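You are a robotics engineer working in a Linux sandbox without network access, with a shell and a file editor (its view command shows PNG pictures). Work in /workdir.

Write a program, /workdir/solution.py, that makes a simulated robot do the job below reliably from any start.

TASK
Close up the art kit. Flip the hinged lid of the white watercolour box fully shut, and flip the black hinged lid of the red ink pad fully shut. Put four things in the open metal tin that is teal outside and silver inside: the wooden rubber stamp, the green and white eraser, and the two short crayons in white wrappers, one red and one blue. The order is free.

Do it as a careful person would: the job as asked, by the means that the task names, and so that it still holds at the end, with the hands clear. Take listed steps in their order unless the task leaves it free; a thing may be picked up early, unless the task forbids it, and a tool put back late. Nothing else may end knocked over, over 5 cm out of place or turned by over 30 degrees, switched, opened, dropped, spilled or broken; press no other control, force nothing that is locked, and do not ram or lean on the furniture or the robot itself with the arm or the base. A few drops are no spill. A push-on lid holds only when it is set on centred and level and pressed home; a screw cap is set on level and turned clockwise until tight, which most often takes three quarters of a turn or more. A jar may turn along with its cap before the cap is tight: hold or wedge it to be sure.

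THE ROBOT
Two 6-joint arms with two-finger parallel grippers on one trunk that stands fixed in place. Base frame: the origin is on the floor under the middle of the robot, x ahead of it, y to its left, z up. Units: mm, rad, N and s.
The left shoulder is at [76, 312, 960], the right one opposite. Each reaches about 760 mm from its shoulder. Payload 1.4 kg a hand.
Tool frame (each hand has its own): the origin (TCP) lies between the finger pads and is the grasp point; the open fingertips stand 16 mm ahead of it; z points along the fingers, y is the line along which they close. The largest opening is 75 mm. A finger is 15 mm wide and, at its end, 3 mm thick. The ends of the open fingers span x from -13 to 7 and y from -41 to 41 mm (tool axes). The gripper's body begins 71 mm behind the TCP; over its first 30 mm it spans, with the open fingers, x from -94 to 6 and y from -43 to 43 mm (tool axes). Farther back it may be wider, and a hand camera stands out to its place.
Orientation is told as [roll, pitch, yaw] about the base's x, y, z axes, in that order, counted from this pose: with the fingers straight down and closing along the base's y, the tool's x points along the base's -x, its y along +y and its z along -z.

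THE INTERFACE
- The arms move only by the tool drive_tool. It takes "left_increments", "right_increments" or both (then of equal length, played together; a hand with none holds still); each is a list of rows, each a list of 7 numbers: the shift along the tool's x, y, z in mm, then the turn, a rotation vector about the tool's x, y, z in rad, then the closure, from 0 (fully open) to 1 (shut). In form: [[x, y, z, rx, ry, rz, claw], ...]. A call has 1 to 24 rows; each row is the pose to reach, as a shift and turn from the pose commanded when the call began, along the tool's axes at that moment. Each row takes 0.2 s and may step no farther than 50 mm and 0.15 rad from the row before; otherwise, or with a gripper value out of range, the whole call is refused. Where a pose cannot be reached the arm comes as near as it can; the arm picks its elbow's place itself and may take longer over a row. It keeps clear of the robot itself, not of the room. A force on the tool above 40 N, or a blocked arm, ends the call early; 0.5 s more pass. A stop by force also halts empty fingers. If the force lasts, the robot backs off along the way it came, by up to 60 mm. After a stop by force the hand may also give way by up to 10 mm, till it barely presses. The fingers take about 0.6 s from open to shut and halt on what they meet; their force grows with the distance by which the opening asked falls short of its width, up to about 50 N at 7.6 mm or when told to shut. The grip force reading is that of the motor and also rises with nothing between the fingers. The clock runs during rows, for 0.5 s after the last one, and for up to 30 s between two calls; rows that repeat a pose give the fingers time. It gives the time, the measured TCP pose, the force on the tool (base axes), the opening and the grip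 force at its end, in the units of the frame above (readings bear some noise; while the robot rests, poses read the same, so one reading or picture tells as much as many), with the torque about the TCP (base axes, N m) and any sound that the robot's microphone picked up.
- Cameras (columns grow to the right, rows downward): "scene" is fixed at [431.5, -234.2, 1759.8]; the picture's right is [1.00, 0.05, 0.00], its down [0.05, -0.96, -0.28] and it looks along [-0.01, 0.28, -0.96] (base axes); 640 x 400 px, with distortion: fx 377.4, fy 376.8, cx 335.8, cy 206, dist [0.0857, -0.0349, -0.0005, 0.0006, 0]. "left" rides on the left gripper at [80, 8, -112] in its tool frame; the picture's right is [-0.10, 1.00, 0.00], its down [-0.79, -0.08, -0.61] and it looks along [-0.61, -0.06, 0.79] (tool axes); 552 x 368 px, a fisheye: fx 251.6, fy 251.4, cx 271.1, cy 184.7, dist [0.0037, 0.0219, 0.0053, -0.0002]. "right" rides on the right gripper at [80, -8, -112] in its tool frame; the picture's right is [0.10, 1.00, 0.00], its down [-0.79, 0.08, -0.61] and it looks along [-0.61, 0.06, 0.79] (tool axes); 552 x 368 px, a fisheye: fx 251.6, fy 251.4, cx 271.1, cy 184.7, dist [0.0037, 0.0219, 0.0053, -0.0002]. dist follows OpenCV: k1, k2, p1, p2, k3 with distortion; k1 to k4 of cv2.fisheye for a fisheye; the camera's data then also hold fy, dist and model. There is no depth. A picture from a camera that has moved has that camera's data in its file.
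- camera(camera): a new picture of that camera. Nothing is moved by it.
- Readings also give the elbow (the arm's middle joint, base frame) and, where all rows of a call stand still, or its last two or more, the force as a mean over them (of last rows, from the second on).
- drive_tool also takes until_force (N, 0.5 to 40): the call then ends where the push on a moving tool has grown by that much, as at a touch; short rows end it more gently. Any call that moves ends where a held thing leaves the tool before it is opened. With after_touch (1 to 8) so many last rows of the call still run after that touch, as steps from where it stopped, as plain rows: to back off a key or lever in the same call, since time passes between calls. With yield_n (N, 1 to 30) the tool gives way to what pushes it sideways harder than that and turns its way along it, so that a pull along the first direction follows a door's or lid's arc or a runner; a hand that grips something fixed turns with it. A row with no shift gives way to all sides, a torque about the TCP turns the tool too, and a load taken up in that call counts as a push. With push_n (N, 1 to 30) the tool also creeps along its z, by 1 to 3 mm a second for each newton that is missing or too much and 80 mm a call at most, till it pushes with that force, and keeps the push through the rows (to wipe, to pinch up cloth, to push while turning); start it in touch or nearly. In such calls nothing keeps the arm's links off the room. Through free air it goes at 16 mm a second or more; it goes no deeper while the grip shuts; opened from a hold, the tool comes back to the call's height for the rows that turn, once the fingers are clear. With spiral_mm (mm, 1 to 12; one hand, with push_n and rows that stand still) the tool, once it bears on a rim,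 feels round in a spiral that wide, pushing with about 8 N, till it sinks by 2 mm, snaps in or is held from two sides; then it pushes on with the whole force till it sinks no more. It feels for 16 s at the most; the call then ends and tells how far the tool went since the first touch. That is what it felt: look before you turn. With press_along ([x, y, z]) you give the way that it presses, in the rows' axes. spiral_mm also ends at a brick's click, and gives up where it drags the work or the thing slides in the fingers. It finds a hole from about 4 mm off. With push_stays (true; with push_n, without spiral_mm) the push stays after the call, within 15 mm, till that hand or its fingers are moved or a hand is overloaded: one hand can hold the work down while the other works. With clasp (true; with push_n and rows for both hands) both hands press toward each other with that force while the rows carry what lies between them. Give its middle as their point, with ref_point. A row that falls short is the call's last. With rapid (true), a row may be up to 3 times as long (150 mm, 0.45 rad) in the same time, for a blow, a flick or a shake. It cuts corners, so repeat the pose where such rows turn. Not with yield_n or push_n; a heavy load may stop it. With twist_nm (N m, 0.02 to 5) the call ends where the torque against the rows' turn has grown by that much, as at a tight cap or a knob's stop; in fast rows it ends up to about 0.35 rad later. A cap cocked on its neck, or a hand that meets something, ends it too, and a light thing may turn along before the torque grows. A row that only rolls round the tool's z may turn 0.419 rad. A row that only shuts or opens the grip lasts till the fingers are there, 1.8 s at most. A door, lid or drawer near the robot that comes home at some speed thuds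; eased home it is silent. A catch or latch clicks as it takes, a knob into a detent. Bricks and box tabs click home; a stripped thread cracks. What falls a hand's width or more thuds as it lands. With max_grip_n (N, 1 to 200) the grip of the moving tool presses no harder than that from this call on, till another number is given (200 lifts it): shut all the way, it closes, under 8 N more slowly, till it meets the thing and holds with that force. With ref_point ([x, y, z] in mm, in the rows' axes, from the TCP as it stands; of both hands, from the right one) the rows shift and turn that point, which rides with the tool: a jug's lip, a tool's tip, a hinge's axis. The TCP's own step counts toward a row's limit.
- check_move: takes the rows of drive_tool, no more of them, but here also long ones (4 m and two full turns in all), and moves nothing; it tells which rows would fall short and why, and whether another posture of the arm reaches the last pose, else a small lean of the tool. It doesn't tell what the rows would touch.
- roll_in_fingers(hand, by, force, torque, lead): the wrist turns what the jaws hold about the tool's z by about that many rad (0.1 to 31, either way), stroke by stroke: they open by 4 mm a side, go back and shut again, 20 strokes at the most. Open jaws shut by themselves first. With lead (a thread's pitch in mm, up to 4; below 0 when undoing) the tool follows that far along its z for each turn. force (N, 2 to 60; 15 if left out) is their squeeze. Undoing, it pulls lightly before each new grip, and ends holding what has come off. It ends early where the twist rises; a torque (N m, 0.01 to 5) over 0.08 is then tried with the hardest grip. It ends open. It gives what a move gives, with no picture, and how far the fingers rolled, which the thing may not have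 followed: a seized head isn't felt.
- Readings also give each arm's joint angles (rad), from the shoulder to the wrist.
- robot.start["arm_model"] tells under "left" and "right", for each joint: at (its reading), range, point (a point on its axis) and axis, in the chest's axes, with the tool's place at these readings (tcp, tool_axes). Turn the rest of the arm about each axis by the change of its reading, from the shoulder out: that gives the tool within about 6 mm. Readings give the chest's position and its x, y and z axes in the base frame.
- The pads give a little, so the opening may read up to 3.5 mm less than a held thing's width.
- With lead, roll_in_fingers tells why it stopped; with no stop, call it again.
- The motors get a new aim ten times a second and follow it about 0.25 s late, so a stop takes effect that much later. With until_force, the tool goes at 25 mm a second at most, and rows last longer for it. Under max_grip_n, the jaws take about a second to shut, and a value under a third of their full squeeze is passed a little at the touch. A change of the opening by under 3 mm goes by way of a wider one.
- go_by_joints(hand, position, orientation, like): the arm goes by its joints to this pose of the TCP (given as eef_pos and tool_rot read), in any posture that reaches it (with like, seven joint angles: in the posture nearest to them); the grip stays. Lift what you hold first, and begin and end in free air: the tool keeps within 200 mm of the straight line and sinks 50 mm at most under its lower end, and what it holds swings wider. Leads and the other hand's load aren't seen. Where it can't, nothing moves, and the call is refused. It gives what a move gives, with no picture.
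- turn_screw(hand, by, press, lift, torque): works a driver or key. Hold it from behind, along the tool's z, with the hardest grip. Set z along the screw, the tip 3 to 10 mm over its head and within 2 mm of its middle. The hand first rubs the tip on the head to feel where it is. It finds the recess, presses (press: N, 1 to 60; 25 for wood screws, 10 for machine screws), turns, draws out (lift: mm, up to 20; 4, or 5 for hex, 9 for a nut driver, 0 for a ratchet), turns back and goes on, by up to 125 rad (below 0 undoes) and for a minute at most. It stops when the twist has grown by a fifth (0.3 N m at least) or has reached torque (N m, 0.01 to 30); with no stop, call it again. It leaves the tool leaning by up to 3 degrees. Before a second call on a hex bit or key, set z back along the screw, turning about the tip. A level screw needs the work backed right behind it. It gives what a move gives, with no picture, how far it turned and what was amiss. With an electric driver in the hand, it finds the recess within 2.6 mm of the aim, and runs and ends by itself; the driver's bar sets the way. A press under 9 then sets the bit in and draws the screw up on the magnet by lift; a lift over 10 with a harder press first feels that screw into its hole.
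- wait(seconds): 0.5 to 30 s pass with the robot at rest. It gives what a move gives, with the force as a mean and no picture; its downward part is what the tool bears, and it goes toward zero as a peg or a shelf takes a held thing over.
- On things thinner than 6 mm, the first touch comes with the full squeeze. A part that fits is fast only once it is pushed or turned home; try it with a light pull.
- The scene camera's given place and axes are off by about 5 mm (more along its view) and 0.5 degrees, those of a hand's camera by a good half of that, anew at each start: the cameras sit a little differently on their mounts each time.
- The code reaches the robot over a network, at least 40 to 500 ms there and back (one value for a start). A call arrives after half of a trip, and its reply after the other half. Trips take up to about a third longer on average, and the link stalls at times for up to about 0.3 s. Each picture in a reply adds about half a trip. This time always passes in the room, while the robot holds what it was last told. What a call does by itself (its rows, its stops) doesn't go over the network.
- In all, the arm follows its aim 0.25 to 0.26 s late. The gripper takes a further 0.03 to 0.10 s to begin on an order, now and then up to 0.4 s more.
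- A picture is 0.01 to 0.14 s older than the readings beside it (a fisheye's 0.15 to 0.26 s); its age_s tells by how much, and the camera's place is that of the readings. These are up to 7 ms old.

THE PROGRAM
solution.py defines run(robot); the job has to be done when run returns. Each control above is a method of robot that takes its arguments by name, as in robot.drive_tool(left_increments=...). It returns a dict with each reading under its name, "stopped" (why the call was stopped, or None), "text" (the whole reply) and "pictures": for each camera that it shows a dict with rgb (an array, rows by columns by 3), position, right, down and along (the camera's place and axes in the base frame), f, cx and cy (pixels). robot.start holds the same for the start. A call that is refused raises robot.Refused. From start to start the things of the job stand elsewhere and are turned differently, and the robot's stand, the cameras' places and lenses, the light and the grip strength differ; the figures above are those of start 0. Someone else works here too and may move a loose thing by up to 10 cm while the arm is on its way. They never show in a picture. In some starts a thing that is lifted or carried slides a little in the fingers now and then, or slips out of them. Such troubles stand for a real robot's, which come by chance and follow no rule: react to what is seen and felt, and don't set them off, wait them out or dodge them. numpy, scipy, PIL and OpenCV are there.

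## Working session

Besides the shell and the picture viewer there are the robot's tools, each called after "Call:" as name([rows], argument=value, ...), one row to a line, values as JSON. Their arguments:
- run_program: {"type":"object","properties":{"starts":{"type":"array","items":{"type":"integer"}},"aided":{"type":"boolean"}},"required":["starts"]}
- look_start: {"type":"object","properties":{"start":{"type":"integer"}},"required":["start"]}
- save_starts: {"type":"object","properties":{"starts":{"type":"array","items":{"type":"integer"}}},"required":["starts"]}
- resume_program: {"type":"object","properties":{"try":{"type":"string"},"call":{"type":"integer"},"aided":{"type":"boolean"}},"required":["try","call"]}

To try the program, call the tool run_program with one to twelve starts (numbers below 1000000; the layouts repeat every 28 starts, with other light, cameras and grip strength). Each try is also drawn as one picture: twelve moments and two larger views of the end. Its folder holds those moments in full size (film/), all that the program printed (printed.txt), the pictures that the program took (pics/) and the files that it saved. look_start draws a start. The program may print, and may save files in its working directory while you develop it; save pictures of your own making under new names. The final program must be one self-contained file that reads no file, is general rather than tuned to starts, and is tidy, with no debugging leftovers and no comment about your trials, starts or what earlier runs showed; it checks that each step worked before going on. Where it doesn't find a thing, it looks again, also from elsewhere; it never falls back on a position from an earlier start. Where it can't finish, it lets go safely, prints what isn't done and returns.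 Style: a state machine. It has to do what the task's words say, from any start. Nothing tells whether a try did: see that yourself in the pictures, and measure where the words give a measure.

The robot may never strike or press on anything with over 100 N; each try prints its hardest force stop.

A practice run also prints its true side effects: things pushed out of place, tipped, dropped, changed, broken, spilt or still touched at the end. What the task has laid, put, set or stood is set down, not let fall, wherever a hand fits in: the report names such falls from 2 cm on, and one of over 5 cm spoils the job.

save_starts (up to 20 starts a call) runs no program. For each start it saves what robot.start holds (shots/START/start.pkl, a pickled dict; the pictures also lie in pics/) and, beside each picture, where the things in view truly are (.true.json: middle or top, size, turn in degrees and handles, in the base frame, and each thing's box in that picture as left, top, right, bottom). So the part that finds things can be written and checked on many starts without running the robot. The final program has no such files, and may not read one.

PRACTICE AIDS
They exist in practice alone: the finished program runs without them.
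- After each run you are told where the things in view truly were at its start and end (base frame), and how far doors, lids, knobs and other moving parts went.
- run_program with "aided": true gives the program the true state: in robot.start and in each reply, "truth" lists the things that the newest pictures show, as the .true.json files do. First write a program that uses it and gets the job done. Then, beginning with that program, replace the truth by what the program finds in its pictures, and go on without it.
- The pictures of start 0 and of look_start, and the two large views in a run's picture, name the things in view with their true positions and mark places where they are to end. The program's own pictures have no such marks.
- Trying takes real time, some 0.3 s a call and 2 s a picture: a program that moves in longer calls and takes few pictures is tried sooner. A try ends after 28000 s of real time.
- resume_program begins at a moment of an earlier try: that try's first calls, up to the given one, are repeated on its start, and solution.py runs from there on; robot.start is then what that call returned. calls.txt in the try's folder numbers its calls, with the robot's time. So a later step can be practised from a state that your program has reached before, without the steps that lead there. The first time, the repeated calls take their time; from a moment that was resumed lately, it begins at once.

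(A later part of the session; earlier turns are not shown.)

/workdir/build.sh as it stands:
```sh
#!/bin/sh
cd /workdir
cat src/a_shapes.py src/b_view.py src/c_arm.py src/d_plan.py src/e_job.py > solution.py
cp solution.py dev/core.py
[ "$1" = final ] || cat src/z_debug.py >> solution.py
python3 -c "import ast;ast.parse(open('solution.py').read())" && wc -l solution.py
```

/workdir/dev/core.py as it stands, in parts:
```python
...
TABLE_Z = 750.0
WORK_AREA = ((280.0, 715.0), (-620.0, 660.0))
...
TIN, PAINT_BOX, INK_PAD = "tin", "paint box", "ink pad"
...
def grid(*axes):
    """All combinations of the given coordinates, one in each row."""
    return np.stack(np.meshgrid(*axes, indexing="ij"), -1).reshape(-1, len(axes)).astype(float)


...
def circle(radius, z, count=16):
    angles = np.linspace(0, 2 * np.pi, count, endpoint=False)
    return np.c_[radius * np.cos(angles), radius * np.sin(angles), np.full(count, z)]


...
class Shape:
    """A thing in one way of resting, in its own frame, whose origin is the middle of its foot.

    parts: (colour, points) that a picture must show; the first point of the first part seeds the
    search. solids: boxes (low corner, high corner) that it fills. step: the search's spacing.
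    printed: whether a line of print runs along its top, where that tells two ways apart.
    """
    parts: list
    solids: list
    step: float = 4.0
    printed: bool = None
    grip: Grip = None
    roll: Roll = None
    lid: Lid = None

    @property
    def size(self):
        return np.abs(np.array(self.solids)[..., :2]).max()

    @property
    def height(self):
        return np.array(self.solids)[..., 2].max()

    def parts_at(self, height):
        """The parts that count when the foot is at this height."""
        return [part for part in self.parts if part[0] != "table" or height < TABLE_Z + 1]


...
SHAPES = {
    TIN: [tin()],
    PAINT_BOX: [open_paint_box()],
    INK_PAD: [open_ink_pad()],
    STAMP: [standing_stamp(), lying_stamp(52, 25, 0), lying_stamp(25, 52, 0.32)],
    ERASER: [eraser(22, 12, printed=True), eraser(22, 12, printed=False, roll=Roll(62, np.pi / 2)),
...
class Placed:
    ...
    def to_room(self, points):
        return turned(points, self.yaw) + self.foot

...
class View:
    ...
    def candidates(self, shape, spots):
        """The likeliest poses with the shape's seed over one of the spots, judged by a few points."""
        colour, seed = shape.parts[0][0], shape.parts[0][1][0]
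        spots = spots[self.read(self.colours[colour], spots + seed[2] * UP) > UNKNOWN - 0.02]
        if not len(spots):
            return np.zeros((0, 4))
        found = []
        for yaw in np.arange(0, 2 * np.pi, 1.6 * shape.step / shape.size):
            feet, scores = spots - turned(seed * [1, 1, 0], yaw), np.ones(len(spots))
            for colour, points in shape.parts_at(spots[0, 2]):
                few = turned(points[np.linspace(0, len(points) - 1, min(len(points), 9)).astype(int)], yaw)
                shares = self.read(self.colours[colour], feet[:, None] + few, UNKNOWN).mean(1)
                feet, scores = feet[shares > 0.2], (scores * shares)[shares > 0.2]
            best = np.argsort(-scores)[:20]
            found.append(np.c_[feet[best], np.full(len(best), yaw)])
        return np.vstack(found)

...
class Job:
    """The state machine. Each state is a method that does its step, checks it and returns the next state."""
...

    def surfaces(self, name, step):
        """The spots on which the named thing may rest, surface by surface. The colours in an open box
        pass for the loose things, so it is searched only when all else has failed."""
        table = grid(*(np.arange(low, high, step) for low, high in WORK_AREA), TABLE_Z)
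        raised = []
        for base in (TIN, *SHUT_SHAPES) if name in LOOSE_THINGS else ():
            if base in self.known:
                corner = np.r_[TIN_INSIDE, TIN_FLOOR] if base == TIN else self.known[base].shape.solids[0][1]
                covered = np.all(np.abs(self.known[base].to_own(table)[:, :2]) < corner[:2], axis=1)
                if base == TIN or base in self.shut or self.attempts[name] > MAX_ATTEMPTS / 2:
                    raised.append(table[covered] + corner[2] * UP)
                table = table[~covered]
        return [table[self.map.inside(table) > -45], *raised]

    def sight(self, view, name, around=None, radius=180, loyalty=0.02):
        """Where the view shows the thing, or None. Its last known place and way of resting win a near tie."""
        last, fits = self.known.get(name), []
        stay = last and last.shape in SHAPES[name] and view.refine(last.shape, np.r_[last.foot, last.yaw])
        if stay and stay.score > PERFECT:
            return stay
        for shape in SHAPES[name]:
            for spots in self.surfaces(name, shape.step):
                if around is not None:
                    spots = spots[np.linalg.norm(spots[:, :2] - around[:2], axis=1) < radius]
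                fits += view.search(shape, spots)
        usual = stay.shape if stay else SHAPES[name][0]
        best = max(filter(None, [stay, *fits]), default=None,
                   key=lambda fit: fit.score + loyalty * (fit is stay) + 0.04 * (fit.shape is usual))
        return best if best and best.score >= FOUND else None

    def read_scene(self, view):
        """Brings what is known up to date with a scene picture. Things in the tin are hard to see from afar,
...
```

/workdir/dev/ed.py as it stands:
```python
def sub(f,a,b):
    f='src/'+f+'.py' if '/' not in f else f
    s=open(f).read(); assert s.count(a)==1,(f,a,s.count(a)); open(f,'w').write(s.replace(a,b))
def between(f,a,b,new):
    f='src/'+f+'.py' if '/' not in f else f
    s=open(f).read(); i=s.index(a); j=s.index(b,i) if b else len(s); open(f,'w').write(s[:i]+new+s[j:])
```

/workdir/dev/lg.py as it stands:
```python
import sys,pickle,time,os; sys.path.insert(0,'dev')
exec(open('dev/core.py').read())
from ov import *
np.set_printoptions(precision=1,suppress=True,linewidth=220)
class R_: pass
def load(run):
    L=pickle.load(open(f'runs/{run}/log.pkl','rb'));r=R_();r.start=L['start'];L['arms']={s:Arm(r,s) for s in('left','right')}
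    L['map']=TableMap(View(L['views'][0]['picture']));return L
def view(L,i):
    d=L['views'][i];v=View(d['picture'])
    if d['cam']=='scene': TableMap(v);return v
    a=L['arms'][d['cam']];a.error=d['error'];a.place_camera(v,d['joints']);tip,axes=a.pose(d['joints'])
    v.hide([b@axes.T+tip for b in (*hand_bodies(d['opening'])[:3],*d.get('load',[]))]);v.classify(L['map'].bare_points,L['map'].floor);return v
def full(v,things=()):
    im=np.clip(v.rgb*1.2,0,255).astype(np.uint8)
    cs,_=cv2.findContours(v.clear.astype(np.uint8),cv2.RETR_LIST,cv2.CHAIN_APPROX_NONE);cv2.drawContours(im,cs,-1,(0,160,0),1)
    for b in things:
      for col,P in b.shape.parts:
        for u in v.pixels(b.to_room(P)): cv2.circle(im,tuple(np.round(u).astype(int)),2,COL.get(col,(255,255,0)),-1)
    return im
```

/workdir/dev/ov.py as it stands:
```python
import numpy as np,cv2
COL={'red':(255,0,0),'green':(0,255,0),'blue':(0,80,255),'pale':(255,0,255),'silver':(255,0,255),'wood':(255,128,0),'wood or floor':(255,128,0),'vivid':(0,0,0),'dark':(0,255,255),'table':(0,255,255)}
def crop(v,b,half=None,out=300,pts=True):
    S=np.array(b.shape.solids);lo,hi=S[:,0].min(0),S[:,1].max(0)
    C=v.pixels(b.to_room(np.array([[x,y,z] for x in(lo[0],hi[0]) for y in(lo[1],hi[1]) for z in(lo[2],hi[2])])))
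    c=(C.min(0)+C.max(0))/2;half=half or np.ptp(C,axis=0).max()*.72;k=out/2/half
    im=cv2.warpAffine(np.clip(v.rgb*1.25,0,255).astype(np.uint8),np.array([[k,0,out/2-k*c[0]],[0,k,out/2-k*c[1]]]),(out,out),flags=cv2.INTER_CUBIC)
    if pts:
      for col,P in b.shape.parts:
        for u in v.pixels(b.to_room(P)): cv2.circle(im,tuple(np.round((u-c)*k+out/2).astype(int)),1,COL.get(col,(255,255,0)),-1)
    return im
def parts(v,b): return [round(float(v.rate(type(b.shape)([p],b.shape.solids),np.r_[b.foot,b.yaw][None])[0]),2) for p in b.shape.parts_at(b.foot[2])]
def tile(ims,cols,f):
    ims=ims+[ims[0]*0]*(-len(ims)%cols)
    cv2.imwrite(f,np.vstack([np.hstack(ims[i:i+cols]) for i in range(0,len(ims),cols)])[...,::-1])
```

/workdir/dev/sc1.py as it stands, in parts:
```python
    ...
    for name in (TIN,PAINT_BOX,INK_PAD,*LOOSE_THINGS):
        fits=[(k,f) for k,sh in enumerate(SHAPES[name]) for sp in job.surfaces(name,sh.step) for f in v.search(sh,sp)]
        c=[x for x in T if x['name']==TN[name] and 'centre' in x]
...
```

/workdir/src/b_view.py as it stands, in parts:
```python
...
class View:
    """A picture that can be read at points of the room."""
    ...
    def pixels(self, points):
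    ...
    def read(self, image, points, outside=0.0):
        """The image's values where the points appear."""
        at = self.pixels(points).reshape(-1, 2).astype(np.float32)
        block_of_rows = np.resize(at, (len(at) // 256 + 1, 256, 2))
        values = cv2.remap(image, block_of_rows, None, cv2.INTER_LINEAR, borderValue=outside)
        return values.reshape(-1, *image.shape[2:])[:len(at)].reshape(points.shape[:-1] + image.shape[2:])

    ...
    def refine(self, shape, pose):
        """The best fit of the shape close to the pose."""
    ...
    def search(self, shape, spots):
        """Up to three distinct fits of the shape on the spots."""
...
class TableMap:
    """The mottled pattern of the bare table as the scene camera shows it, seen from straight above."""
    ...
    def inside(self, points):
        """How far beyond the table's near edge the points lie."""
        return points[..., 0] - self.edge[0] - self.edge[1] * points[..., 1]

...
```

View /workdir/dev/m1.png

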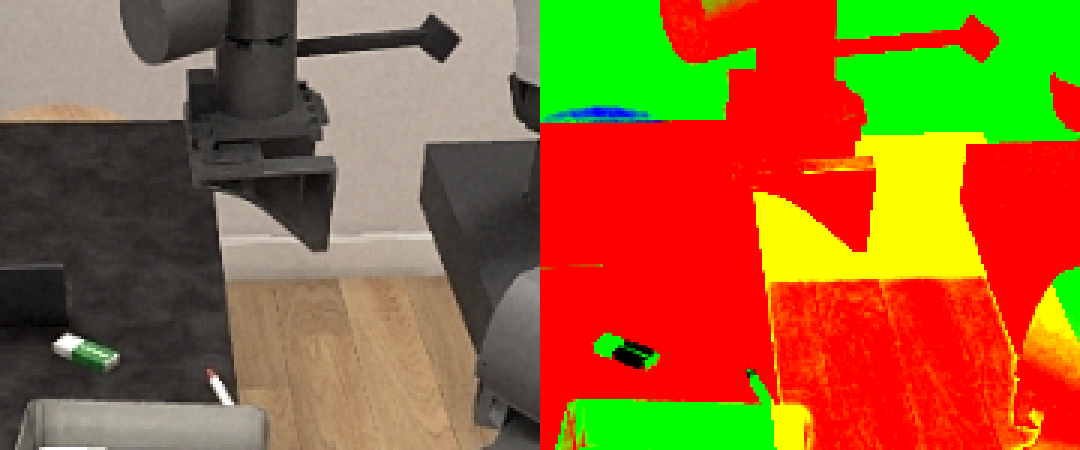

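```bash
cd /workdir && python3 - <<'E'
import sys; sys.path.insert(0,'dev')
from ed import *
sub('e_job','''                fits += view.search(shape, spots)
''','''                fits += [fit for fit in view.search(shape, spots) if self.map.inside(fit.foot) > -10]
''')
E
./build.sh; cat > dev/tn3.py <<'E'
from lg import *
np.set_printoptions(precision=2)
s=sys.argv[1]
r=R_();r.start=pickle.load(open(f'shots/{s}/start.pkl','rb'));job=Job(r)
v=View(r.start['pictures']['scene']);job.map=TableMap(v);job.read_scene(v)
print({k:(t.foot,round(np.degrees(t.yaw)),round(t.score,2)) for k,t in job.known.items()})
sh=SHAPES[TIN][0]
f=v.refine(sh,np.array([456,40,750,np.radians(-96)]));print(f.foot,np.degrees(f.yaw),f.score)
for col,P in sh.parts: print(col,v.read(v.colours[col],f.to_room(P)).mean())
c=(np.dstack([v.colours['table'],v.colours['silver'],v.colours['wood']])*255).astype(np.uint8)
u=v.pixels(f.foot).astype(int);sl=np.s_[u[1]-80:u[1]+50,u[0]-75:u[0]+75]
ims=[cv2.resize(i[sl],None,fx=4,fy=4,interpolation=cv2.INTER_NEAREST) for i in (v.rgb.astype(np.uint8),c)]
for im in ims:
  for col,P in sh.parts:
    for p in (v.pixels(f.to_room(P))-[u[0]-75,u[1]-80])*4+1.5: cv2.circle(im,tuple(np.round(p).astype(int)),2,(0,0,255) if col=='silver' else (255,0,255),-1)
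cv2.imwrite('dev/m1.png',np.hstack(ims)[...,::-1])
E
python3 dev/tn3.py 338
```

```text
1460 solution.py
{'stamp': (array([449.4 , 220.25, 750.  ]), 35, np.float64(0.97)), 'paint box': (array([531.01, 264.52, 750.  ]), 270, np.float64(0.97)), 'blue crayon': (array([426.2 , 355.79, 750.  ]), 137, np.float64(0.99)), 'ink pad': (array([706.83, -42.2 , 750.  ]), 356, np.float64(0.79)), 'eraser': (array([ 500.12, -237.54,  750.  ]), 328, np.float64(0.97))}
[463.06  35.45 750.  ] -99.9702938300095 0.8134970103510991
silver 1.0
not silver 0.97716343
not silver 1.0
not silver 0.3915815
not silver 0.78169733
silver 0.8376902
```

View /workdir/dev/m1.png

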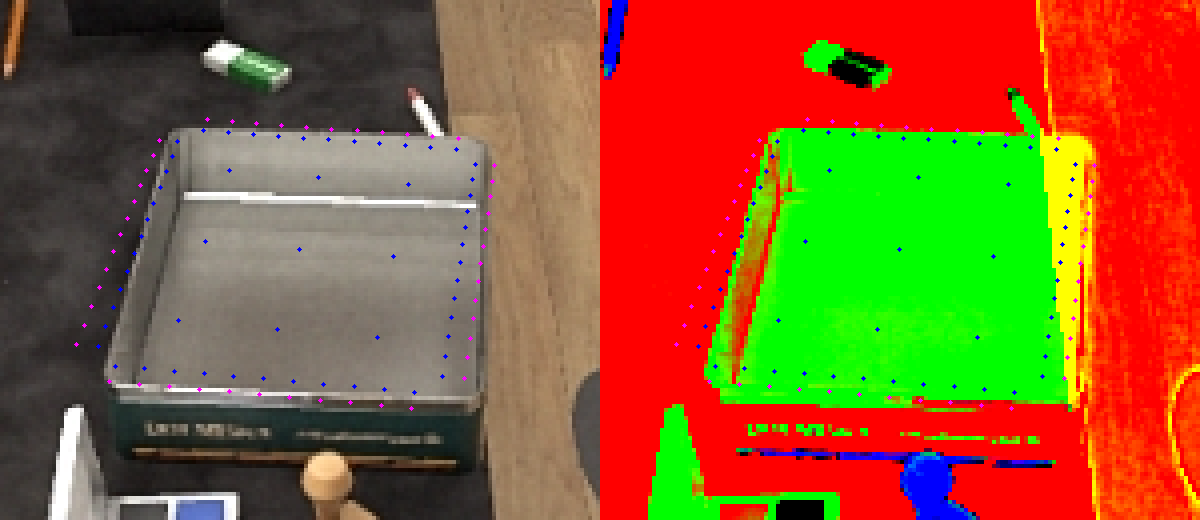

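```bash
cd /workdir && python3 - <<'E'
import sys; sys.path.insert(0,'dev')
from ed import *
sub('e_job','''                fits += [fit for fit in view.search(shape, spots) if self.map.inside(fit.foot) > -10]
''','''                fits += view.search(shape, spots)
''')
sub('e_job','''    def surfaces(self, name, step):
        """The spots on which the named thing may rest, surface by surface. The colours in an open box
        pass for the loose things, so it is searched only when all else has failed."""
        table = grid(*(np.arange(low, high, step) for low, high in WORK_AREA), TABLE_Z)
''','''    def surfaces(self, name, shape):
        """The spots over which the shape's seed may lie, surface by surface. The colours in an open box
        pass for the loose things, so it is searched only when all else has failed."""
        table = grid(*(np.arange(low, high, shape.step) for low, high in WORK_AREA), TABLE_Z)
''')
sub('e_job','''        return [table[self.map.inside(table) > -45], *raised]
''','''        overhang = np.linalg.norm(shape.seed[:2]) + 10
        return [table[self.map.inside(table) > -overhang], *raised]
''')
sub('e_job','self.surfaces(name, shape.step)','self.surfaces(name, shape)')
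sub('a_shapes','''    @property
    def size(self):
''','''    @property
    def seed(self):
        return self.parts[0][1][0]

    @property
    def size(self):
''')
sub('b_view','colour, seed = shape.parts[0][0], shape.parts[0][1][0]','colour, seed = shape.parts[0][0], shape.seed')
E
grep -rn 'surfaces(' dev/*.py src/z_debug.py | grep -v core.py | cut -c1-80; sed -i 's/surfaces(name,sh.step)/surfaces(name,sh)/' dev/*.py; ./build.sh; python3 dev/tn3.py 338 | head -2
export OMP_NUM_THREADS=1 OPENBLAS_NUM_THREADS=1; cp dev/c1.txt dev/c1o.txt; cp dev/c2.txt dev/c2o.txt; (timeout 540 python3 dev/sc1.py $(seq 320 379) > dev/c1.txt & timeout 540 python3 dev/sc1.py $(seq 380 439) > dev/c2.txt; wait); wc -l dev/c1.txt dev/c2.txt; awk '{print $3}' dev/c1.txt dev/c2.txt | sort -n | uniq -c | awk '{printf "%s:%s ",$2,$1}'; echo;  awk '{print $6}' dev/c1.txt dev/c2.txt | sort | uniq -c | awk '{printf "%s:%s ",$2,$1}'; echo; cat dev/c1.txt dev/c2.txt | grep -o '!' | wc -l;  cat dev/c1o.txt dev/c2o.txt | grep -o '!' | wc -l
```

```text
dev/core_019.py:1015:    def surfaces(self, name, step):
dev/core_019.py:1034:            for spots in self.surfaces(name, shape.step):
dev/sc1.py:10:        fits=[(k,f) for k,sh in enumerate(SHAPES[name]) for sp in 
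dev/sc2.py:10:    fits=sorted([(k,f) for k,sh in enumerate(SHAPES[name]) for sp 
1465 solution.py
{'tin': (array([462.62,  35.36, 750.  ]), 80, np.float64(0.82)), 'stamp': (array([449.4 , 220.25, 750.  ]), 35, np.float64(0.97)), 'paint box': (array([531.01, 264.52, 750.  ]), 270, np.float64(0.97)), 'blue crayon': (array([426.2 , 355.79, 750.  ]), 137, np.float64(0.99)), 'ink pad': (array([706.83, -42.2 , 750.  ]), 356, np.float64(0.79)), 'eraser': (array([ 500.12, -237.54,  750.  ]), 328, np.float64(0.97))}
[463.06  35.45 750.  ] -99.9702938300095 0.8134970103510991
   60 dev/c1.txt
   60 dev/c2.txt
  120 total
319:2 320:3 321:2 322:3 323:2 324:1 361:1 363:1 364:2 365:1 366:1 367:8 368:11 369:11 370:20 371:18 372:8 373:3 376:1 399:1 418:1 419:3 420:9 421:5 422:2 
100/0/0:72 100/0/85:1 100/0/86:1 100/0/87:2 100/0/88:1 100/0/90:1 100/89/0:1 100/92/0:1 82/0/75:1 85/89/0:1 88/0/76:1 92/0/0:2 93/0/0:1 94/0/0:1 95/0/0:1 97/0/0:2 98/0/0:6 99/0/0:23 99/88/0:1 
39
39
```

```bash
cd /workdir && cat > dev/tn4.py <<'E'
from lg import *
np.set_printoptions(precision=2)
pics=pickle.load(open('dev/scenes.pkl','rb'))
st=pickle.load(open('shots/338/start.pkl','rb'));r=R_();r.start=st
sel=[(n,p) for n,p in pics if n.startswith('runs')]+[(s,pickle.load(open(f'shots/{s}/start.pkl','rb'))['pictures']['scene']) for s in sys.argv[1:]]
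sh=SHAPES[TIN][0];out={}
for n,p in sel:
    job=Job(r);v=View(p);job.map=TableMap(v);ns=v.colours['not silver'];base=1-v.colours['silver']
    row=[]
    for w in (0,0.7,1):
        v.colours['not silver']=np.maximum(base,w*ns).astype(np.float32)
        fits=sorted(v.search(sh,job.surfaces(TIN,sh)[0]),key=lambda f:-f.score)
        far=max([f.score for f in fits if np.linalg.norm(f.foot-fits[0].foot)>60],default=0)
        row.append((round(fits[0].score,2),round(far,2),fits[0].foot[:2].round()))
    if not n.startswith('runs') or row[2][1]>0.7 or min(x[0] for x in row)<0.93: print(n,*[f'{a}/{b} {c}' for a,b,c in row],sep='  ')
E
OMP_NUM_THREADS=1 python3 dev/tn4.py 338 343 399 427 $(awk '$6 ~ /\/[789][0-9]$/ {print $1}' dev/c1.txt dev/c2.txt)
```

```text
338  0.74/0 [461.  34.]  0.76/0 [442.  38.]  0.82/0.75 [463.  35.]
343  0.9/0 [ 509. -126.]  0.93/0 [ 507. -126.]  0.98/0 [ 501. -125.]
399  0.9/0 [ 493. -117.]  0.96/0 [ 478. -116.]  0.99/0 [ 478. -117.]
427  0.9/0 [ 496. -133.]  0.93/0 [ 494. -134.]  0.97/0 [ 489. -133.]
321  0.98/0 [470.  -7.]  0.99/0 [470.  -7.]  1.0/0.9 [471.  -8.]
331  0.99/0 [507.  36.]  0.99/0 [508.  36.]  1.0/0.86 [508.  36.]
338  0.74/0 [461.  34.]  0.76/0 [442.  38.]  0.82/0.75 [463.  35.]
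374  1.0/0 [507.  31.]  1.0/0 [507.  31.]  1.0/0.87 [507.  31.]
421  0.87/0 [458. -35.]  0.87/0 [458. -35.]  0.88/0.76 [459. -35.]
422  1.0/0 [464.  48.]  1.0/0 [465.  49.]  1.0/0.85 [465.  49.]
431  1.0/0 [513. -54.]  1.0/0 [513. -54.]  1.0/0.87 [513. -54.]
439  0.98/0 [507. -43.]  0.99/0 [507. -43.]  1.0/0.88 [507. -43.]
```

```bash
cd /workdir && ./build.sh && awk 'length>120' dev/core.py | wc -l
```

```text
1465 solution.py
0
```

Call:
run_program(starts=[256,338,343,427,310,352,373,321,421,362], aided=true)

```text
start 256: the program ran to its end; ended at 246 s after 131 calls; force stops 0; side effects: none; picture: runs/033_start256/film.png
truly, at the start (base frame, mm): paint box lid middle [529.0, 220.0, 792.0], turned to 95.0 degrees (shut 0.0, open 180.0); ink pad lid middle [530.0, -308.0, 793.0], turned to 100.1 degrees (shut 0.0, open 180.0); rubber stamp middle [360.0, 140.0, 784.0], turned -94.0 degrees; tin top [470.0, -22.0, 754.0], turned -175.0 degrees; eraser middle [367.0, -380.0, 756.0], turned 28.0 degrees; crayon middle [357.0, 244.0, 754.0], turned -167.0 degrees; crayon middle [475.0, -221.0, 754.0], turned 100.0 degrees; pencil tin middle [470.0, -22.0, 778.0], turned -175.0 degrees; ink pad middle [530.0, -356.0, 756.0], turned 0.0 degrees; tangerine pencil middle [626.0, -346.0, 754.0], turned -88.0 degrees; mulberry pencil middle [616.0, -22.0, 754.0], turned -91.0 degrees; magenta pencil middle [652.0, -338.0, 754.0], turned -91.0 degrees; fuchsia pencil middle [636.0, -6.0, 754.0], turned -89.0 degrees; rose pink pencil middle [678.0, -330.0, 754.0], turned -87.0 degrees; carmine pencil middle [657.0, -20.0, 754.0], turned -92.0 degrees; box of watercolours middle [486.0, 220.0, 756.0], turned -90.0 degrees
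truly, at the end (base frame, mm): paint box lid middle [486.0, 220.0, 764.0], turned to -0.0 degrees (shut 0.0, open 180.0); ink pad lid middle [532.0, -359.0, 764.0], turned to -0.0 degrees (shut 0.0, open 180.0); rubber stamp middle [408.0, 15.0, 788.0], turned -110.0 degrees; tin top [470.0, -22.0, 754.0], turned -175.0 degrees; eraser middle [493.0, -51.0, 760.0], turned 27.0 degrees; crayon middle [408.0, -55.0, 758.0], turned 140.0 degrees; crayon middle [483.0, -6.0, 758.0], turned -152.0 degrees; ink pad middle [532.0, -359.0, 756.0], turned 1.0 degrees
truly, parts that move: paint box lid turns from 0 (shut) to 180 (open) degrees: 95 at the start, -0 to 95 on the way, -0 at the end; ink pad lid turns from 0 (shut) to 180 (open) degrees: 100.1 at the start, -0 to 100.1 on the way, -0 at the end; swatch book cover turns from 0 (shut) to 185 (open) degrees: -0 at the start, -0 to -0 on the way, -0 at the end

start 338: the program ran to its end; ended at 1184 s after 504 calls; force stops 0; side effects: none; picture: runs/033_start338/film.png
truly, at the start (base frame, mm): paint box lid middle [579.0, 270.0, 792.0], turned to 95.0 degrees (shut 0.0, open 180.0); ink pad lid middle [580.0, -258.0, 793.0], turned to 100.1 degrees (shut 0.0, open 180.0); rubber stamp middle [456.0, 227.0, 784.0], turned 43.0 degrees; tin top [462.0, 50.0, 754.0], turned -96.0 degrees; eraser middle [508.0, -216.0, 756.0], turned -38.0 degrees; crayon middle [430.0, 363.0, 754.0], turned 137.0 degrees; crayon middle [383.0, -142.0, 754.0], turned -75.0 degrees; pencil tin middle [462.0, 50.0, 778.0], turned -96.0 degrees; ink pad middle [580.0, -306.0, 756.0], turned 0.0 degrees; box of watercolours middle [536.0, 270.0, 756.0], turned -90.0 degrees; mulberry pencil middle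 [666.0, 28.0, 754.0], turned -91.0 degrees; fuchsia pencil middle [687.0, 44.0, 754.0], turned -89.0 degrees
truly, at the end (base frame, mm): paint box lid middle [536.0, 270.0, 764.0], turned to -0.0 degrees (shut 0.0, open 180.0); ink pad lid middle [585.0, -311.0, 764.0], turned to -0.0 degrees (shut 0.0, open 180.0); rubber stamp middle [456.0, 227.0, 784.0], turned 43.0 degrees; tin top [462.0, 50.0, 754.0], turned -96.0 degrees; eraser middle [435.0, -268.0, 756.0], turned -37.0 degrees; crayon middle [430.0, 363.0, 754.0], turned 137.0 degrees; crayon middle [395.0, -126.0, 754.0], turned -75.0 degrees
truly, parts that move: paint box lid turns from 0 (shut) to 180 (open) degrees: 95 at the start, -0 to 95 on the way, -0 at the end; ink pad lid turns from 0 (shut) to 180 (open) degrees: 100.1 at the start, -0 to 100.1 on the way, -0 at the end; swatch book cover turns from 0 (shut) to 185 (open) degrees: -0 at the start, -0 to -0 on the way, -0 at the end

start 343: the program ran to its end; ended at 264 s after 127 calls; force stops 0; side effects: none; picture: runs/033_start343/film.png
truly, at the start (base frame, mm): paint box lid middle [579.0, 220.0, 792.0], turned to 95.0 degrees (shut 0.0, open 180.0); ink pad lid middle [580.0, -308.0, 793.0], turned to 100.1 degrees (shut 0.0, open 180.0); rubber stamp middle [468.0, 115.0, 784.0], turned 69.0 degrees; tin top [485.0, -120.0, 754.0], turned -6.0 degrees; eraser middle [411.0, -258.0, 756.0], turned -4.0 degrees; crayon middle [472.0, 244.0, 754.0], turned 100.0 degrees; crayon middle [408.0, -393.0, 754.0], turned -80.0 degrees; pencil tin middle [485.0, -120.0, 778.0], turned -6.0 degrees; box of watercolours middle [536.0, 220.0, 756.0], turned -90.0 degrees; ink pad middle [580.0, -356.0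, 756.0], turned 0.0 degrees
truly, at the end (base frame, mm): paint box lid middle [537.0, 220.0, 764.0], turned to -0.0 degrees (shut 0.0, open 180.0); ink pad lid middle [583.0, -360.0, 764.0], turned to -0.0 degrees (shut 0.0, open 180.0); rubber stamp middle [423.0, -73.0, 788.0], turned 85.0 degrees; tin top [486.0, -122.0, 754.0], turned -5.0 degrees; eraser middle [430.0, -149.0, 760.0], turned 17.0 degrees; crayon middle [480.0, -85.0, 758.0], turned 84.0 degrees; crayon middle [502.0, -172.0, 758.0], turned 17.0 degrees
truly, parts that move: paint box lid turns from 0 (shut) to 180 (open) degrees: 95 at the start, -0 to 95 on the way, -0 at the end; ink pad lid turns from 0 (shut) to 180 (open) degrees: 100.1 at the start, -0 to 100.1 on the way, -0 at the end; swatch book cover turns from 0 (shut) to 185 (open) degrees: -0 at the start, -0 to -0 on the way, -0 at the end

start 427: the program ran to its end; ended at 270 s after 139 calls; force stops 0; side effects: none; picture: runs/033_start427/film.png
truly, at the start (base frame, mm): paint box lid middle [579.0, 220.0, 792.0], turned to 95.0 degrees (shut 0.0, open 180.0); ink pad lid middle [580.0, -308.0, 793.0], turned to 100.1 degrees (shut 0.0, open 180.0); rubber stamp middle [468.0, 115.0, 784.0], turned 69.0 degrees; tin top [485.0, -120.0, 754.0], turned -6.0 degrees; eraser middle [411.0, -258.0, 756.0], turned -4.0 degrees; crayon middle [472.0, 244.0, 754.0], turned 100.0 degrees; crayon middle [408.0, -393.0, 754.0], turned -80.0 degrees; pencil tin middle [485.0, -120.0, 778.0], turned -6.0 degrees; ink pad middle [580.0, -356.0, 756.0], turned 0.0 degrees; box of watercolours middle [536.0, 220.0, 756.0], turned -90.0 degrees; tangerine pencil middle [676.0, -346.0, 754.0], turned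 -88.0 degrees; mulberry pencil middle [666.0, -22.0, 754.0], turned -91.0 degrees; magenta pencil middle [702.0, -338.0, 754.0], turned -91.0 degrees
truly, at the end (base frame, mm): paint box lid middle [539.0, 219.0, 764.0], turned to -0.0 degrees (shut 0.0, open 180.0); ink pad lid middle [584.0, -360.0, 764.0], turned to -0.0 degrees (shut 0.0, open 180.0); rubber stamp middle [423.0, -69.0, 788.0], turned 84.0 degrees; tin top [486.0, -121.0, 754.0], turned -6.0 degrees; eraser middle [428.0, -142.0, 760.0], turned 16.0 degrees; crayon middle [486.0, -106.0, 758.0], turned 173.0 degrees; crayon middle [486.0, -166.0, 758.0], turned 17.0 degrees
truly, parts that move: paint box lid turns from 0 (shut) to 180 (open) degrees: 95 at the start, -0 to 95 on the way, -0 at the end; ink pad lid turns from 0 (shut) to 180 (open) degrees: 100.1 at the start, -0 to 100.1 on the way, -0 at the end; swatch book cover turns from 0 (shut) to 185 (open) degrees: -0 at the start, -0 to -0 on the way, -0 at the end

start 310: the program ran to its end; ended at 239 s after 132 calls; force stops 0; side effects: none; picture: runs/033_start310/film.png
truly, at the start (base frame, mm): paint box lid middle [579.0, 270.0, 792.0], turned to 95.0 degrees (shut 0.0, open 180.0); ink pad lid middle [580.0, -258.0, 793.0], turned to 100.1 degrees (shut 0.0, open 180.0); rubber stamp middle [456.0, 227.0, 784.0], turned 43.0 degrees; tin top [462.0, 50.0, 754.0], turned -96.0 degrees; eraser middle [508.0, -216.0, 756.0], turned -38.0 degrees; crayon middle [430.0, 363.0, 754.0], turned 137.0 degrees; crayon middle [383.0, -142.0, 754.0], turned -75.0 degrees; pencil tin middle [462.0, 50.0, 778.0], turned -96.0 degrees; ink pad middle [580.0, -306.0, 756.0], turned 0.0 degrees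; box of watercolours middle [536.0, 270.0, 756.0], turned -90.0 degrees; mulberry pencil middle [666.0, 28.0, 754.0], turned -91.0 degrees
truly, at the end (base frame, mm): paint box lid middle [536.0, 270.0, 764.0], turned to -0.0 degrees (shut 0.0, open 180.0); ink pad lid middle [581.0, -309.0, 764.0], turned to -0.0 degrees (shut 0.0, open 180.0); rubber stamp middle [423.0, 112.0, 788.0], turned -6.0 degrees; tin top [462.0, 50.0, 754.0], turned -96.0 degrees; eraser middle [486.0, -7.0, 760.0], turned 39.0 degrees; crayon middle [416.0, 33.0, 758.0], turned 129.0 degrees; crayon middle [472.0, 50.0, 758.0], turned 174.0 degrees
truly, parts that move: paint box lid turns from 0 (shut) to 180 (open) degrees: 95 at the start, -0 to 95 on the way, -0 at the end; ink pad lid turns from 0 (shut) to 180 (open) degrees: 100.1 at the start, -0 to 100.1 on the way, -0 at the end; swatch book cover turns from 0 (shut) to 185 (open) degrees: -0 at the start, -0 to -0 on the way, -0 at the end

start 352: the program ran to its end; ended at 281 s after 132 calls; force stops 0; side effects: none; picture: runs/033_start352/film.png
truly, at the start (base frame, mm): paint box lid middle [529.0, 270.0, 792.0], turned to 95.0 degrees (shut 0.0, open 180.0); ink pad lid middle [530.0, -258.0, 793.0], turned to 100.1 degrees (shut 0.0, open 180.0); rubber stamp middle [346.0, 208.0, 784.0], turned -87.0 degrees; tin top [470.0, 0.0, 754.0], turned -90.0 degrees; eraser middle [538.0, -190.0, 756.0], turned 74.0 degrees; crayon middle [345.0, 409.0, 754.0], turned 70.0 degrees; crayon middle [347.0, -132.0, 754.0], turned 83.0 degrees; pencil tin middle [470.0, 0.0, 778.0], turned -90.0 degrees; ink pad middle [530.0, -306.0, 756.0], turned 0.0 degrees; box of watercolours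 middle [486.0, 270.0, 756.0], turned -90.0 degrees; mulberry pencil middle [616.0, 28.0, 754.0], turned -91.0 degrees; fuchsia pencil middle [637.0, 44.0, 754.0], turned -89.0 degrees; tangerine pencil middle [626.0, -296.0, 754.0], turned -88.0 degrees; carmine pencil middle [657.0, 30.0, 754.0], turned -92.0 degrees; magenta pencil middle [652.0, -288.0, 754.0], turned -91.0 degrees; white pencil middle [678.0, 50.0, 754.0], turned -90.0 degrees
truly, at the end (base frame, mm): paint box lid middle [487.0, 270.0, 764.0], turned to -0.0 degrees (shut 0.0, open 180.0); ink pad lid middle [533.0, -309.0, 764.0], turned to -0.0 degrees (shut 0.0, open 180.0); rubber stamp middle [426.0, 61.0, 788.0], turned -89.0 degrees; tin top [470.0, 0.0, 754.0], turned -90.0 degrees; eraser middle [497.0, -57.0, 760.0], turned 46.0 degrees; crayon middle [423.0, -18.0, 758.0], turned -45.0 degrees; crayon middle [465.0, 11.0, 758.0], turned 91.0 degrees; box of watercolours middle [487.0, 270.0, 756.0], turned -90.0 degrees
truly, parts that move: paint box lid turns from 0 (shut) to 180 (open) degrees: 95 at the start, -0 to 95 on the way, -0 at the end; ink pad lid turns from 0 (shut) to 180 (open) degrees: 100.1 at the start, -0 to 100.1 on the way, -0 at the end; swatch book cover turns from 0 (shut) to 185 (open) degrees: -0 at the start, -0 to -0 on the way, -0 at the end

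start 373: the program ran to its end; ended at 279 s after 129 calls; force stops 0; side effects: none; picture: runs/033_start373/film.png
truly, at the start (base frame, mm): paint box lid middle [629.0, 270.0, 792.0], turned to 95.0 degrees (shut 0.0, open 180.0); ink pad lid middle [630.0, -258.0, 793.0], turned to 100.1 degrees (shut 0.0, open 180.0); rubber stamp middle [441.0, 328.0, 784.0], turned -116.0 degrees; tin top [562.0, 14.0, 754.0], turned 172.0 degrees; eraser middle [532.0, -209.0, 756.0], turned -180.0 degrees; crayon middle [486.0, 440.0, 754.0], turned 106.0 degrees; crayon middle [512.0, -320.0, 754.0], turned 113.0 degrees; pencil tin middle [562.0, 14.0, 778.0], turned 172.0 degrees; ink pad middle [630.0, -306.0, 756.0], turned 0.0 degrees
truly, at the end (base frame, mm): paint box lid middle [588.0, 270.0, 764.0], turned to -0.0 degrees (shut 0.0, open 180.0); ink pad lid middle [630.0, -311.0, 764.0], turned to -0.0 degrees (shut 0.0, open 180.0); rubber stamp middle [494.0, 67.0, 788.0], turned -119.0 degrees; tin top [562.0, 14.0, 754.0], turned 172.0 degrees; eraser middle [557.0, -9.0, 760.0], turned -143.0 degrees; crayon middle [498.0, -9.0, 758.0], turned -53.0 degrees; crayon middle [598.0, -33.0, 758.0], turned -119.0 degrees
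truly, parts that move: paint box lid turns from 0 (shut) to 180 (open) degrees: 95 at the start, -0 to 95 on the way, -0 at the end; ink pad lid turns from 0 (shut) to 180 (open) degrees: 100.1 at the start, -0 to 100.1 on the way, -0 at the end; swatch book cover turns from 0 (shut) to 185 (open) degrees: -0 at the start, -0 to -0 on the way, -0 at the end

start 321: the program ran to its end; ended at 243 s after 124 calls; force stops 0; side effects: none; picture: runs/033_start321/film.png
truly, at the start (base frame, mm): paint box lid middle [579.0, 270.0, 792.0], turned to 95.0 degrees (shut 0.0, open 180.0); ink pad lid middle [580.0, -258.0, 793.0], turned to 100.1 degrees (shut 0.0, open 180.0); rubber stamp middle [473.0, 151.0, 784.0], turned 157.0 degrees; tin top [467.0, -13.0, 754.0], turned -83.0 degrees; eraser middle [475.0, -310.0, 756.0], turned 144.0 degrees; crayon middle [417.0, 322.0, 754.0], turned 39.0 degrees; crayon middle [514.0, -221.0, 754.0], turned 165.0 degrees; pencil tin middle [467.0, -13.0, 778.0], turned -83.0 degrees; box of watercolours middle [536.0, 270.0, 756.0], turned -90.0 degrees; ink pad middle [580.0, -306.0, 756.0], turned 0.0 degrees
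truly, at the end (base frame, mm): paint box lid middle [536.0, 270.0, 764.0], turned to -0.0 degrees (shut 0.0, open 180.0); ink pad lid middle [581.0, -310.0, 764.0], turned to -0.0 degrees (shut 0.0, open 180.0); rubber stamp middle [416.0, 40.0, 788.0], turned 118.0 degrees; tin top [467.0, -13.0, 754.0], turned -83.0 degrees; eraser middle [506.0, -71.0, 760.0], turned -128.0 degrees; crayon middle [424.0, -36.0, 758.0], turned -38.0 degrees; crayon middle [478.0, -16.0, 758.0], turned -173.0 degrees
truly, parts that move: paint box lid turns from 0 (shut) to 180 (open) degrees: 95 at the start, -0 to 95 on the way, -0 at the end; ink pad lid turns from 0 (shut) to 180 (open) degrees: 100.1 at the start, -0 to 100.1 on the way, -0 at the end; swatch book cover turns from 0 (shut) to 185 (open) degrees: -0 at the start, -0 to -0 on the way, -0 at the end

start 421: the program ran to its end; ended at 247 s after 127 calls; force stops 0; side effects: none; picture: runs/033_start421/film.png
truly, at the start (base frame, mm): paint box lid middle [579.0, 220.0, 792.0], turned to 95.0 degrees (shut 0.0, open 180.0); ink pad lid middle [580.0, -308.0, 793.0], turned to 100.1 degrees (shut 0.0, open 180.0); rubber stamp middle [392.0, 260.0, 784.0], turned -31.0 degrees; tin top [469.0, -30.0, 754.0], turned 105.0 degrees; eraser middle [487.0, -252.0, 756.0], turned 95.0 degrees; crayon middle [498.0, 401.0, 754.0], turned -68.0 degrees; crayon middle [397.0, -371.0, 754.0], turned -110.0 degrees; pencil tin middle [469.0, -30.0, 778.0], turned 105.0 degrees; ink pad middle [580.0, -356.0, 756.0], turned 0.0 degrees; tangerine pencil middle [676.0, -346.0, 754.0], turned -88.0 degrees; mulberry pencil middle [666.0, -22.0, 754.0], turned -91.0 degrees; box of watercolours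 middle [536.0, 220.0, 756.0], turned -90.0 degrees; magenta pencil middle [702.0, -338.0, 754.0], turned -91.0 degrees
truly, at the end (base frame, mm): paint box lid middle [539.0, 219.0, 764.0], turned to -0.0 degrees (shut 0.0, open 180.0); ink pad lid middle [581.0, -360.0, 764.0], turned to -0.0 degrees (shut 0.0, open 180.0); rubber stamp middle [410.0, 18.0, 788.0], turned -76.0 degrees; tin top [469.0, -30.0, 754.0], turned 105.0 degrees; eraser middle [441.0, -100.0, 760.0], turned -165.0 degrees; crayon middle [482.0, 36.0, 758.0], turned -30.0 degrees; crayon middle [454.0, -46.0, 758.0], turned 172.0 degrees
truly, parts that move: paint box lid turns from 0 (shut) to 180 (open) degrees: 95 at the start, -0 to 95 on the way, -0 at the end; ink pad lid turns from 0 (shut) to 180 (open) degrees: 100.1 at the start, -0 to 100.1 on the way, -0 at the end; binder clip's jaw turns from 0 (shut) to 40 (open) degrees: -0 at the start, -0 to -0 on the way, -0 at the end; swatch book cover turns from 0 (shut) to 185 (open) degrees: -0 at the start, -0 to -0 on the way, -0 at the end

start 362: the program ran to its end; ended at 301 s after 140 calls; force stops 0; side effects: none; picture: runs/033_start362/film.png
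truly, at the start (base frame, mm): paint box lid middle [579.0, 220.0, 792.0], turned to 95.0 degrees (shut 0.0, open 180.0); ink pad lid middle [580.0, -308.0, 793.0], turned to 100.1 degrees (shut 0.0, open 180.0); rubber stamp middle [403.0, 91.0, 784.0], turned -126.0 degrees; tin top [503.0, -74.0, 754.0], turned 94.0 degrees; eraser middle [457.0, -325.0, 756.0], turned 3.0 degrees; crayon middle [454.0, 200.0, 754.0], turned 123.0 degrees; crayon middle [440.0, -233.0, 754.0], turned -162.0 degrees; pencil tin middle [503.0, -74.0, 778.0], turned 94.0 degrees; box of watercolours middle [536.0, 220.0, 756.0], turned -90.0 degrees; ink pad middle [580.0, -356.0, 756.0], turned 0.0 degrees
truly, at the end (base frame, mm): paint box lid middle [536.0, 220.0, 764.0], turned to -0.0 degrees (shut 0.0, open 180.0); ink pad lid middle [581.0, -359.0, 764.0], turned to -0.0 degrees (shut 0.0, open 180.0); rubber stamp middle [453.0, -20.0, 788.0], turned -129.0 degrees; tin top [503.0, -74.0, 754.0], turned 94.0 degrees; eraser middle [463.0, -140.0, 760.0], turned 4.0 degrees; crayon middle [485.0, -86.0, 758.0], turned 139.0 degrees; crayon middle [509.0, -19.0, 758.0], turned -130.0 degrees
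truly, parts that move: paint box lid turns from 0 (shut) to 180 (open) degrees: 95 at the start, -0 to 95 on the way, -0 at the end; ink pad lid turns from 0 (shut) to 180 (open) degrees: 100.1 at the start, -0 to 100.1 on the way, -0 at the end; swatch book cover turns from 0 (shut) to 185 (open) degrees: -0 at the start, -0 to -0 on the way, -0 at the end
```

```bash
cd /workdir; grep -v '^#\|^ ' runs/033_start338/printed.txt | cut -c1-150 | head -70; cat src/z_debug.py | head -60
```

```text
[0] t=0 cpu=1 survey None 
[3] t=3 cpu=6 choose stamp 
stamp: out of both arms' reach
[3] t=3 cpu=22 recover stamp 
[3] t=3 cpu=22 survey stamp 
[4] t=3 cpu=25 search stamp 
stamp: out of reach
[27] t=92 cpu=54 recover stamp 
[27] t=92 cpu=54 survey stamp 
[30] t=95 cpu=57 search stamp 
stamp: out of reach
[31] t=100 cpu=57 recover stamp 
[31] t=100 cpu=57 survey stamp 
[34] t=103 cpu=61 choose paint box 
[34] t=103 cpu=61 view_box paint box 
[36] t=111 cpu=62 flip_lid paint box 
[42] t=124 cpu=62 check_lid paint box 
[45] t=126 cpu=63 survey paint box 
[48] t=131 cpu=66 choose blue crayon 
blue crayon: out of both arms' reach
[48] t=131 cpu=90 recover blue crayon 
[48] t=131 cpu=90 survey blue crayon 
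[49] t=131 cpu=93 search blue crayon 
blue crayon: stopped in row 8 (left hand): the arm was blocked (arm near the robot's body); the commanded pose is now the measured one
[72] t=215 cpu=112 recover blue crayon 
[72] t=215 cpu=112 survey blue crayon 
[75] t=218 cpu=115 search blue crayon 
blue crayon: out of reach
[76] t=223 cpu=116 recover blue crayon 
[76] t=223 cpu=116 survey blue crayon 
[79] t=226 cpu=119 choose ink pad 
ink pad: out of both arms' reach
[79] t=226 cpu=123 recover ink pad 
[79] t=226 cpu=123 survey ink pad 
[80] t=226 cpu=126 search ink pad 
[100] t=281 cpu=139 choose ink pad 
[100] t=281 cpu=140 view_box ink pad 
[102] t=285 cpu=141 flip_lid ink pad 
[108] t=298 cpu=141 check_lid ink pad 
[111] t=300 cpu=143 survey ink pad 
[114] t=306 cpu=145 choose eraser 
[114] t=306 cpu=146 view_thing eraser 
[118] t=316 cpu=148 grip eraser [-10.    0.  -37.5] [-0.7  0.   1.2] 50
[124] t=327 cpu=148 carry eraser open 21.5
eraser: out of reach
[125] t=330 cpu=148 recover eraser 
[131] t=342 cpu=148 survey eraser 
[135] t=347 cpu=150 choose eraser 
[135] t=347 cpu=150 view_thing eraser 
[139] t=356 cpu=152 grip eraser [-10.    0.  -37.3] [-0.7  0.   1.2] 50
[145] t=367 cpu=152 carry eraser open 21.5
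eraser: out of reach
[146] t=371 cpu=152 recover eraser 
[152] t=382 cpu=152 survey eraser 
[156] t=388 cpu=155 choose eraser 
[156] t=388 cpu=156 view_thing eraser 
[160] t=398 cpu=158 grip eraser [-10.    0.  -36.8] [-0.7  0.   1.2] 50
eraser: the fingers shut to 0 mm
[164] t=407 cpu=158 recover eraser 
[164] t=407 cpu=158 survey eraser 
[167] t=412 cpu=161 search red crayon 
[180] t=450 cpu=177 choose red crayon 
[180] t=450 cpu=178 view_thing red crayon 
[184] t=460 cpu=181 grip red crayon [-10.   -8.  -75.5] [-0.5 -0.6  4.1] 36
[190] t=470 cpu=181 carry red crayon open 6.7
red crayon: out of reach
[191] t=474 cpu=181 recover red crayon 
[197] t=485 cpu=181 survey red crayon 
[201] t=492 cpu=184 search red crayon 
[214] t=529 cpu=199 choose red crayon 


# ---- development logging
import pickle as _pk, time as _time, traceback as _tb
np.set_printoptions(precision=1, suppress=True, linewidth=200)
_LOG = {"views": [], "finds": [], "replies": []}
_TN = {TIN: 'pencil tin', PAINT_BOX: 'box of watercolours', INK_PAD: 'ink pad', STAMP: 'rubber stamp', ERASER: 'eraser', BLUE_CRAYON: 'crayon', RED_CRAYON: 'crayon'}
_S = {"truth": [], "job": None, "inl": None, "n": 0}


class _Robot:
    def __init__(s, r): s.r = r; s.start = r.start; s.Refused = r.Refused
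    def __getattr__(s, k):
        f = getattr(s.r, k)
        def g(**kw):
            o = f(**kw); _S["n"] += 1
            if o.get("truth") and k == "camera": _S["truth"] = o["truth"]
            _LOG["replies"].append((k, kw, {a: b for a, b in o.items() if a != "pictures"}))
            for l in o["text"].split("\n"):
                if "heard" in l: print("   ", l)
            return o
        return g


def _wrap(cls, name):
    def deco(w):
        f = getattr(cls, name)
        def g(*a, **k): return w(f, *a, **k)
        g.__name__ = name
        setattr(cls, name, g)
    return deco


@_wrap(Arm, "fit_error")
def _(f, s, view, joints, places, shifts, *a):
    o = f(s, view, joints, places, shifts, *a)
    _S["inl"] = (len(places), round(float(np.median(np.linalg.norm(shifts, axis=1))), 1), bool(o))
    return o


@_wrap(Arm, "look")
def _(f, s, m, picture=None, joints=None):
    q = s.joints if joints is None else joints
    p0, R0 = s.pose(q); _S["inl"] = None; e0 = s.error
    v = f(s, m, picture, joints); p1, R1 = s.pose(q)
    pa, Ra = s.pose(s.aim)
    print(f"  look#{_S['n']} {s.side[0]} tip {p1} moved {p1 - p0} {np.degrees(turn_between(R0, R1))} servo {s.pose()[0] - pa} {_S['inl']}", "" if e0 is not s.error else "NOT CALIBRATED")
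    _LOG["views"].append(dict(cam=s.side, picture=v.picture, position=v.position, axes=v.axes, joints=q, error=s.error, e0=e0, opening=s.opening, load=s.load, truth=_S["truth"], n=_S["n"], name=_S["job"].name, state=_S.get("state")))
    return v


@_wrap(TableMap, "__init__")
def _(f, s, v):
    f(s, v)
    _LOG["views"].append(dict(cam="scene", picture=v.picture, position=v.position, axes=v.axes, truth=_S["truth"], n=_S["n"], name=_S["job"].name, state="survey"))


@_wrap(View, "refine")
def _(f, s, *a, **k):
    o = f(s, *a, **k)
```

```bash
cd /workdir && sed -n 1,32p runs/033_start338/printed.txt | cut -c1-200; tail -3 runs/033_start338/printed.txt | cut -c1-250; sed -n 60,123p src/z_debug.py | grep -n 'print' | cut -c1-220
```

```text
[0] t=0 cpu=1 survey None 
  look#3 l tip [249.5 473.7 949.7] moved [-6.1 -4.   4.8] [-0.4  0.1 -2.1] servo [ 0.5  2.9 -0.4] (76, 0.3, True) 
  look#3 r tip [ 306.1 -109.6  957.8] moved [-16.  -18.9  10.6] [0.2 2.7 1. ] servo [ 0.9 -3.1  0.4] (586, 1.1, True) 
    v2 tin/0 0.85 (best 0.85 stay 0.85) [ 345.1 -434.3  750. ] 300 
    v2 stamp/0 0.98 (best 0.98 stay 0.82) [449.1 220.8 750. ] 213 true-diff [-6.9 -6.2] 170 tilt 0 by 0.98/0.80/0.86
    v2 paint box/0 0.96 (best 0.96 stay 0.96) [531.1 264.4 750. ] 270 
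    v2 blue crayon/0 0.99 (best 0.99 stay 0.88) [426.3 355.8 750. ] 136 true-diff [-3.7 -7.2] -1 tilt 0
    v2 ink pad/0 0.79 (best 0.79 stay 0.72) [706.2 -39.9 750. ] -2  flipped 0.72
    v2 eraser/0 0.96 (best 0.96 stay 0.89) [ 500.  -237.6  750. ] 328 true-diff [ -8.  -21.6] 6 tilt 0 by 0.96/0.86/0.96
    v2 red crayon NOT FOUND 0.60
[3] t=3 cpu=6 choose stamp 
stamp: out of both arms' reach
[3] t=3 cpu=22 recover stamp 
[3] t=3 cpu=22 survey stamp 
    v3 tin/0 0.86 (best 0.86 stay 0.85) [ 338.  -433.6  750. ] 298 
    v3 red crayon NOT FOUND 0.60
[4] t=3 cpu=25 search stamp 
  look#6 r tip [ 302.1 -492.7  869.4] moved [ -3.2 -13.4   1.8] [ 0.1 -1.  -0.5] servo [ 2.3 -0.8 -0.5] (82, 0.7, True) 
    v4 stamp NOT FOUND 0.61
  look#8 r tip [ 308.4 -477.8  868.1] moved [ 4.5  1.7 -0.2] [0.3 0.1 0.3] servo [ 0.9 -0.9  0.2] (251, 1.0, True) 
    v5 stamp NOT FOUND 0.61
  look#10 r tip [ 374.  -483.7  866.1] moved [-0.1 -4.  -1.1] [-0.3 -0.  -0. ] servo [ 1.1 -1.1 -0.8] (217, 0.8, True) 
    v6 stamp NOT FOUND 0.60
  look#12 r tip [ 375.9 -477.2  866.1] moved [ 2.7  1.9 -2.2] [ 0.1 -0.1  0.2] servo [ 0.2 -0.5  0.3] (328, 1.1, True) 
    v7 stamp NOT FOUND 0.61
  look#15 r tip [414.  -30.  895.8] moved [-4.1 -2.2 -3. ] [-1.   0.2  0.1] servo [-1.8  2.1  0.8] (249, 0.6, True) 
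    v8 stamp NOT FOUND 0.61
  look#17 r tip [ 415.4 -233.6  901.8] moved [-4.  -1.3  3.8] [0.3 0.1 0.2] servo [-0.6 -2.3  0. ] (477, 0.8, True) 
    v9 stamp NOT FOUND 0.64
  look#19 r tip [ 423.  -445.1  899.4] moved [ 3.  -3.3  0.9] [ 0.6 -0.5  0.2] servo [-0.  -1.9  0.5] (462, 1.1, True) 
    v10 stamp NOT FOUND 0.71
  look#21 r tip [ 573.4 -420.3  899.1] moved [ 5.4 -1.7  1.4] [ 0.1  0.1 -0.3] servo [-0.4  1.1  0.4] (522, 0.9, True) 
[496] t=1175 cpu=365 finish red crayon 
Not done: the stamp is not in the tin; the eraser is not in the tin; the blue crayon is not in the tin; the red crayon is not in the tin
                                                                                                                                                                                                                                                          
21:            print(f"    v{len(_LOG['views']) - 1} {name}/{SHAPES[name].index(k.shape)} {k.score:.2f} (best {_S['best']:.2f} stay {_S['last']:.2f}) {k.foot} {np.degrees(k.yaw):.0f} {t}")
23:        print(f"    v{len(_LOG['views']) - 1} {name} NOT FOUND {_S['best']:.2f}")
30:    if not o: print(f"    v{len(_LOG['views']) - 1} RIM NOT SEEN")
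36:    o = f(s, tip, axes); print(f"  touch {o:.1f} short {s.shortfall():.1f} xy {s.pose()[0][:2] - tip[:2]} F {s.reply[s.side + '_ft_force']}"); return o
41:    f(s, o); print(f"  fingers {o} -> {s.opening} {s.reply[s.side + '_grip_force']} N z {s.pose()[0][2]:.1f}")
51:            print(f"[{_S['n']}] t={max(a.reply['t'] for a in s.arms):.0f} cpu={_time.process_time():.0f} {_n} {s.name} {x}")
61:        print(_tb.format_exc())
63:    print(" " * 2600)
```

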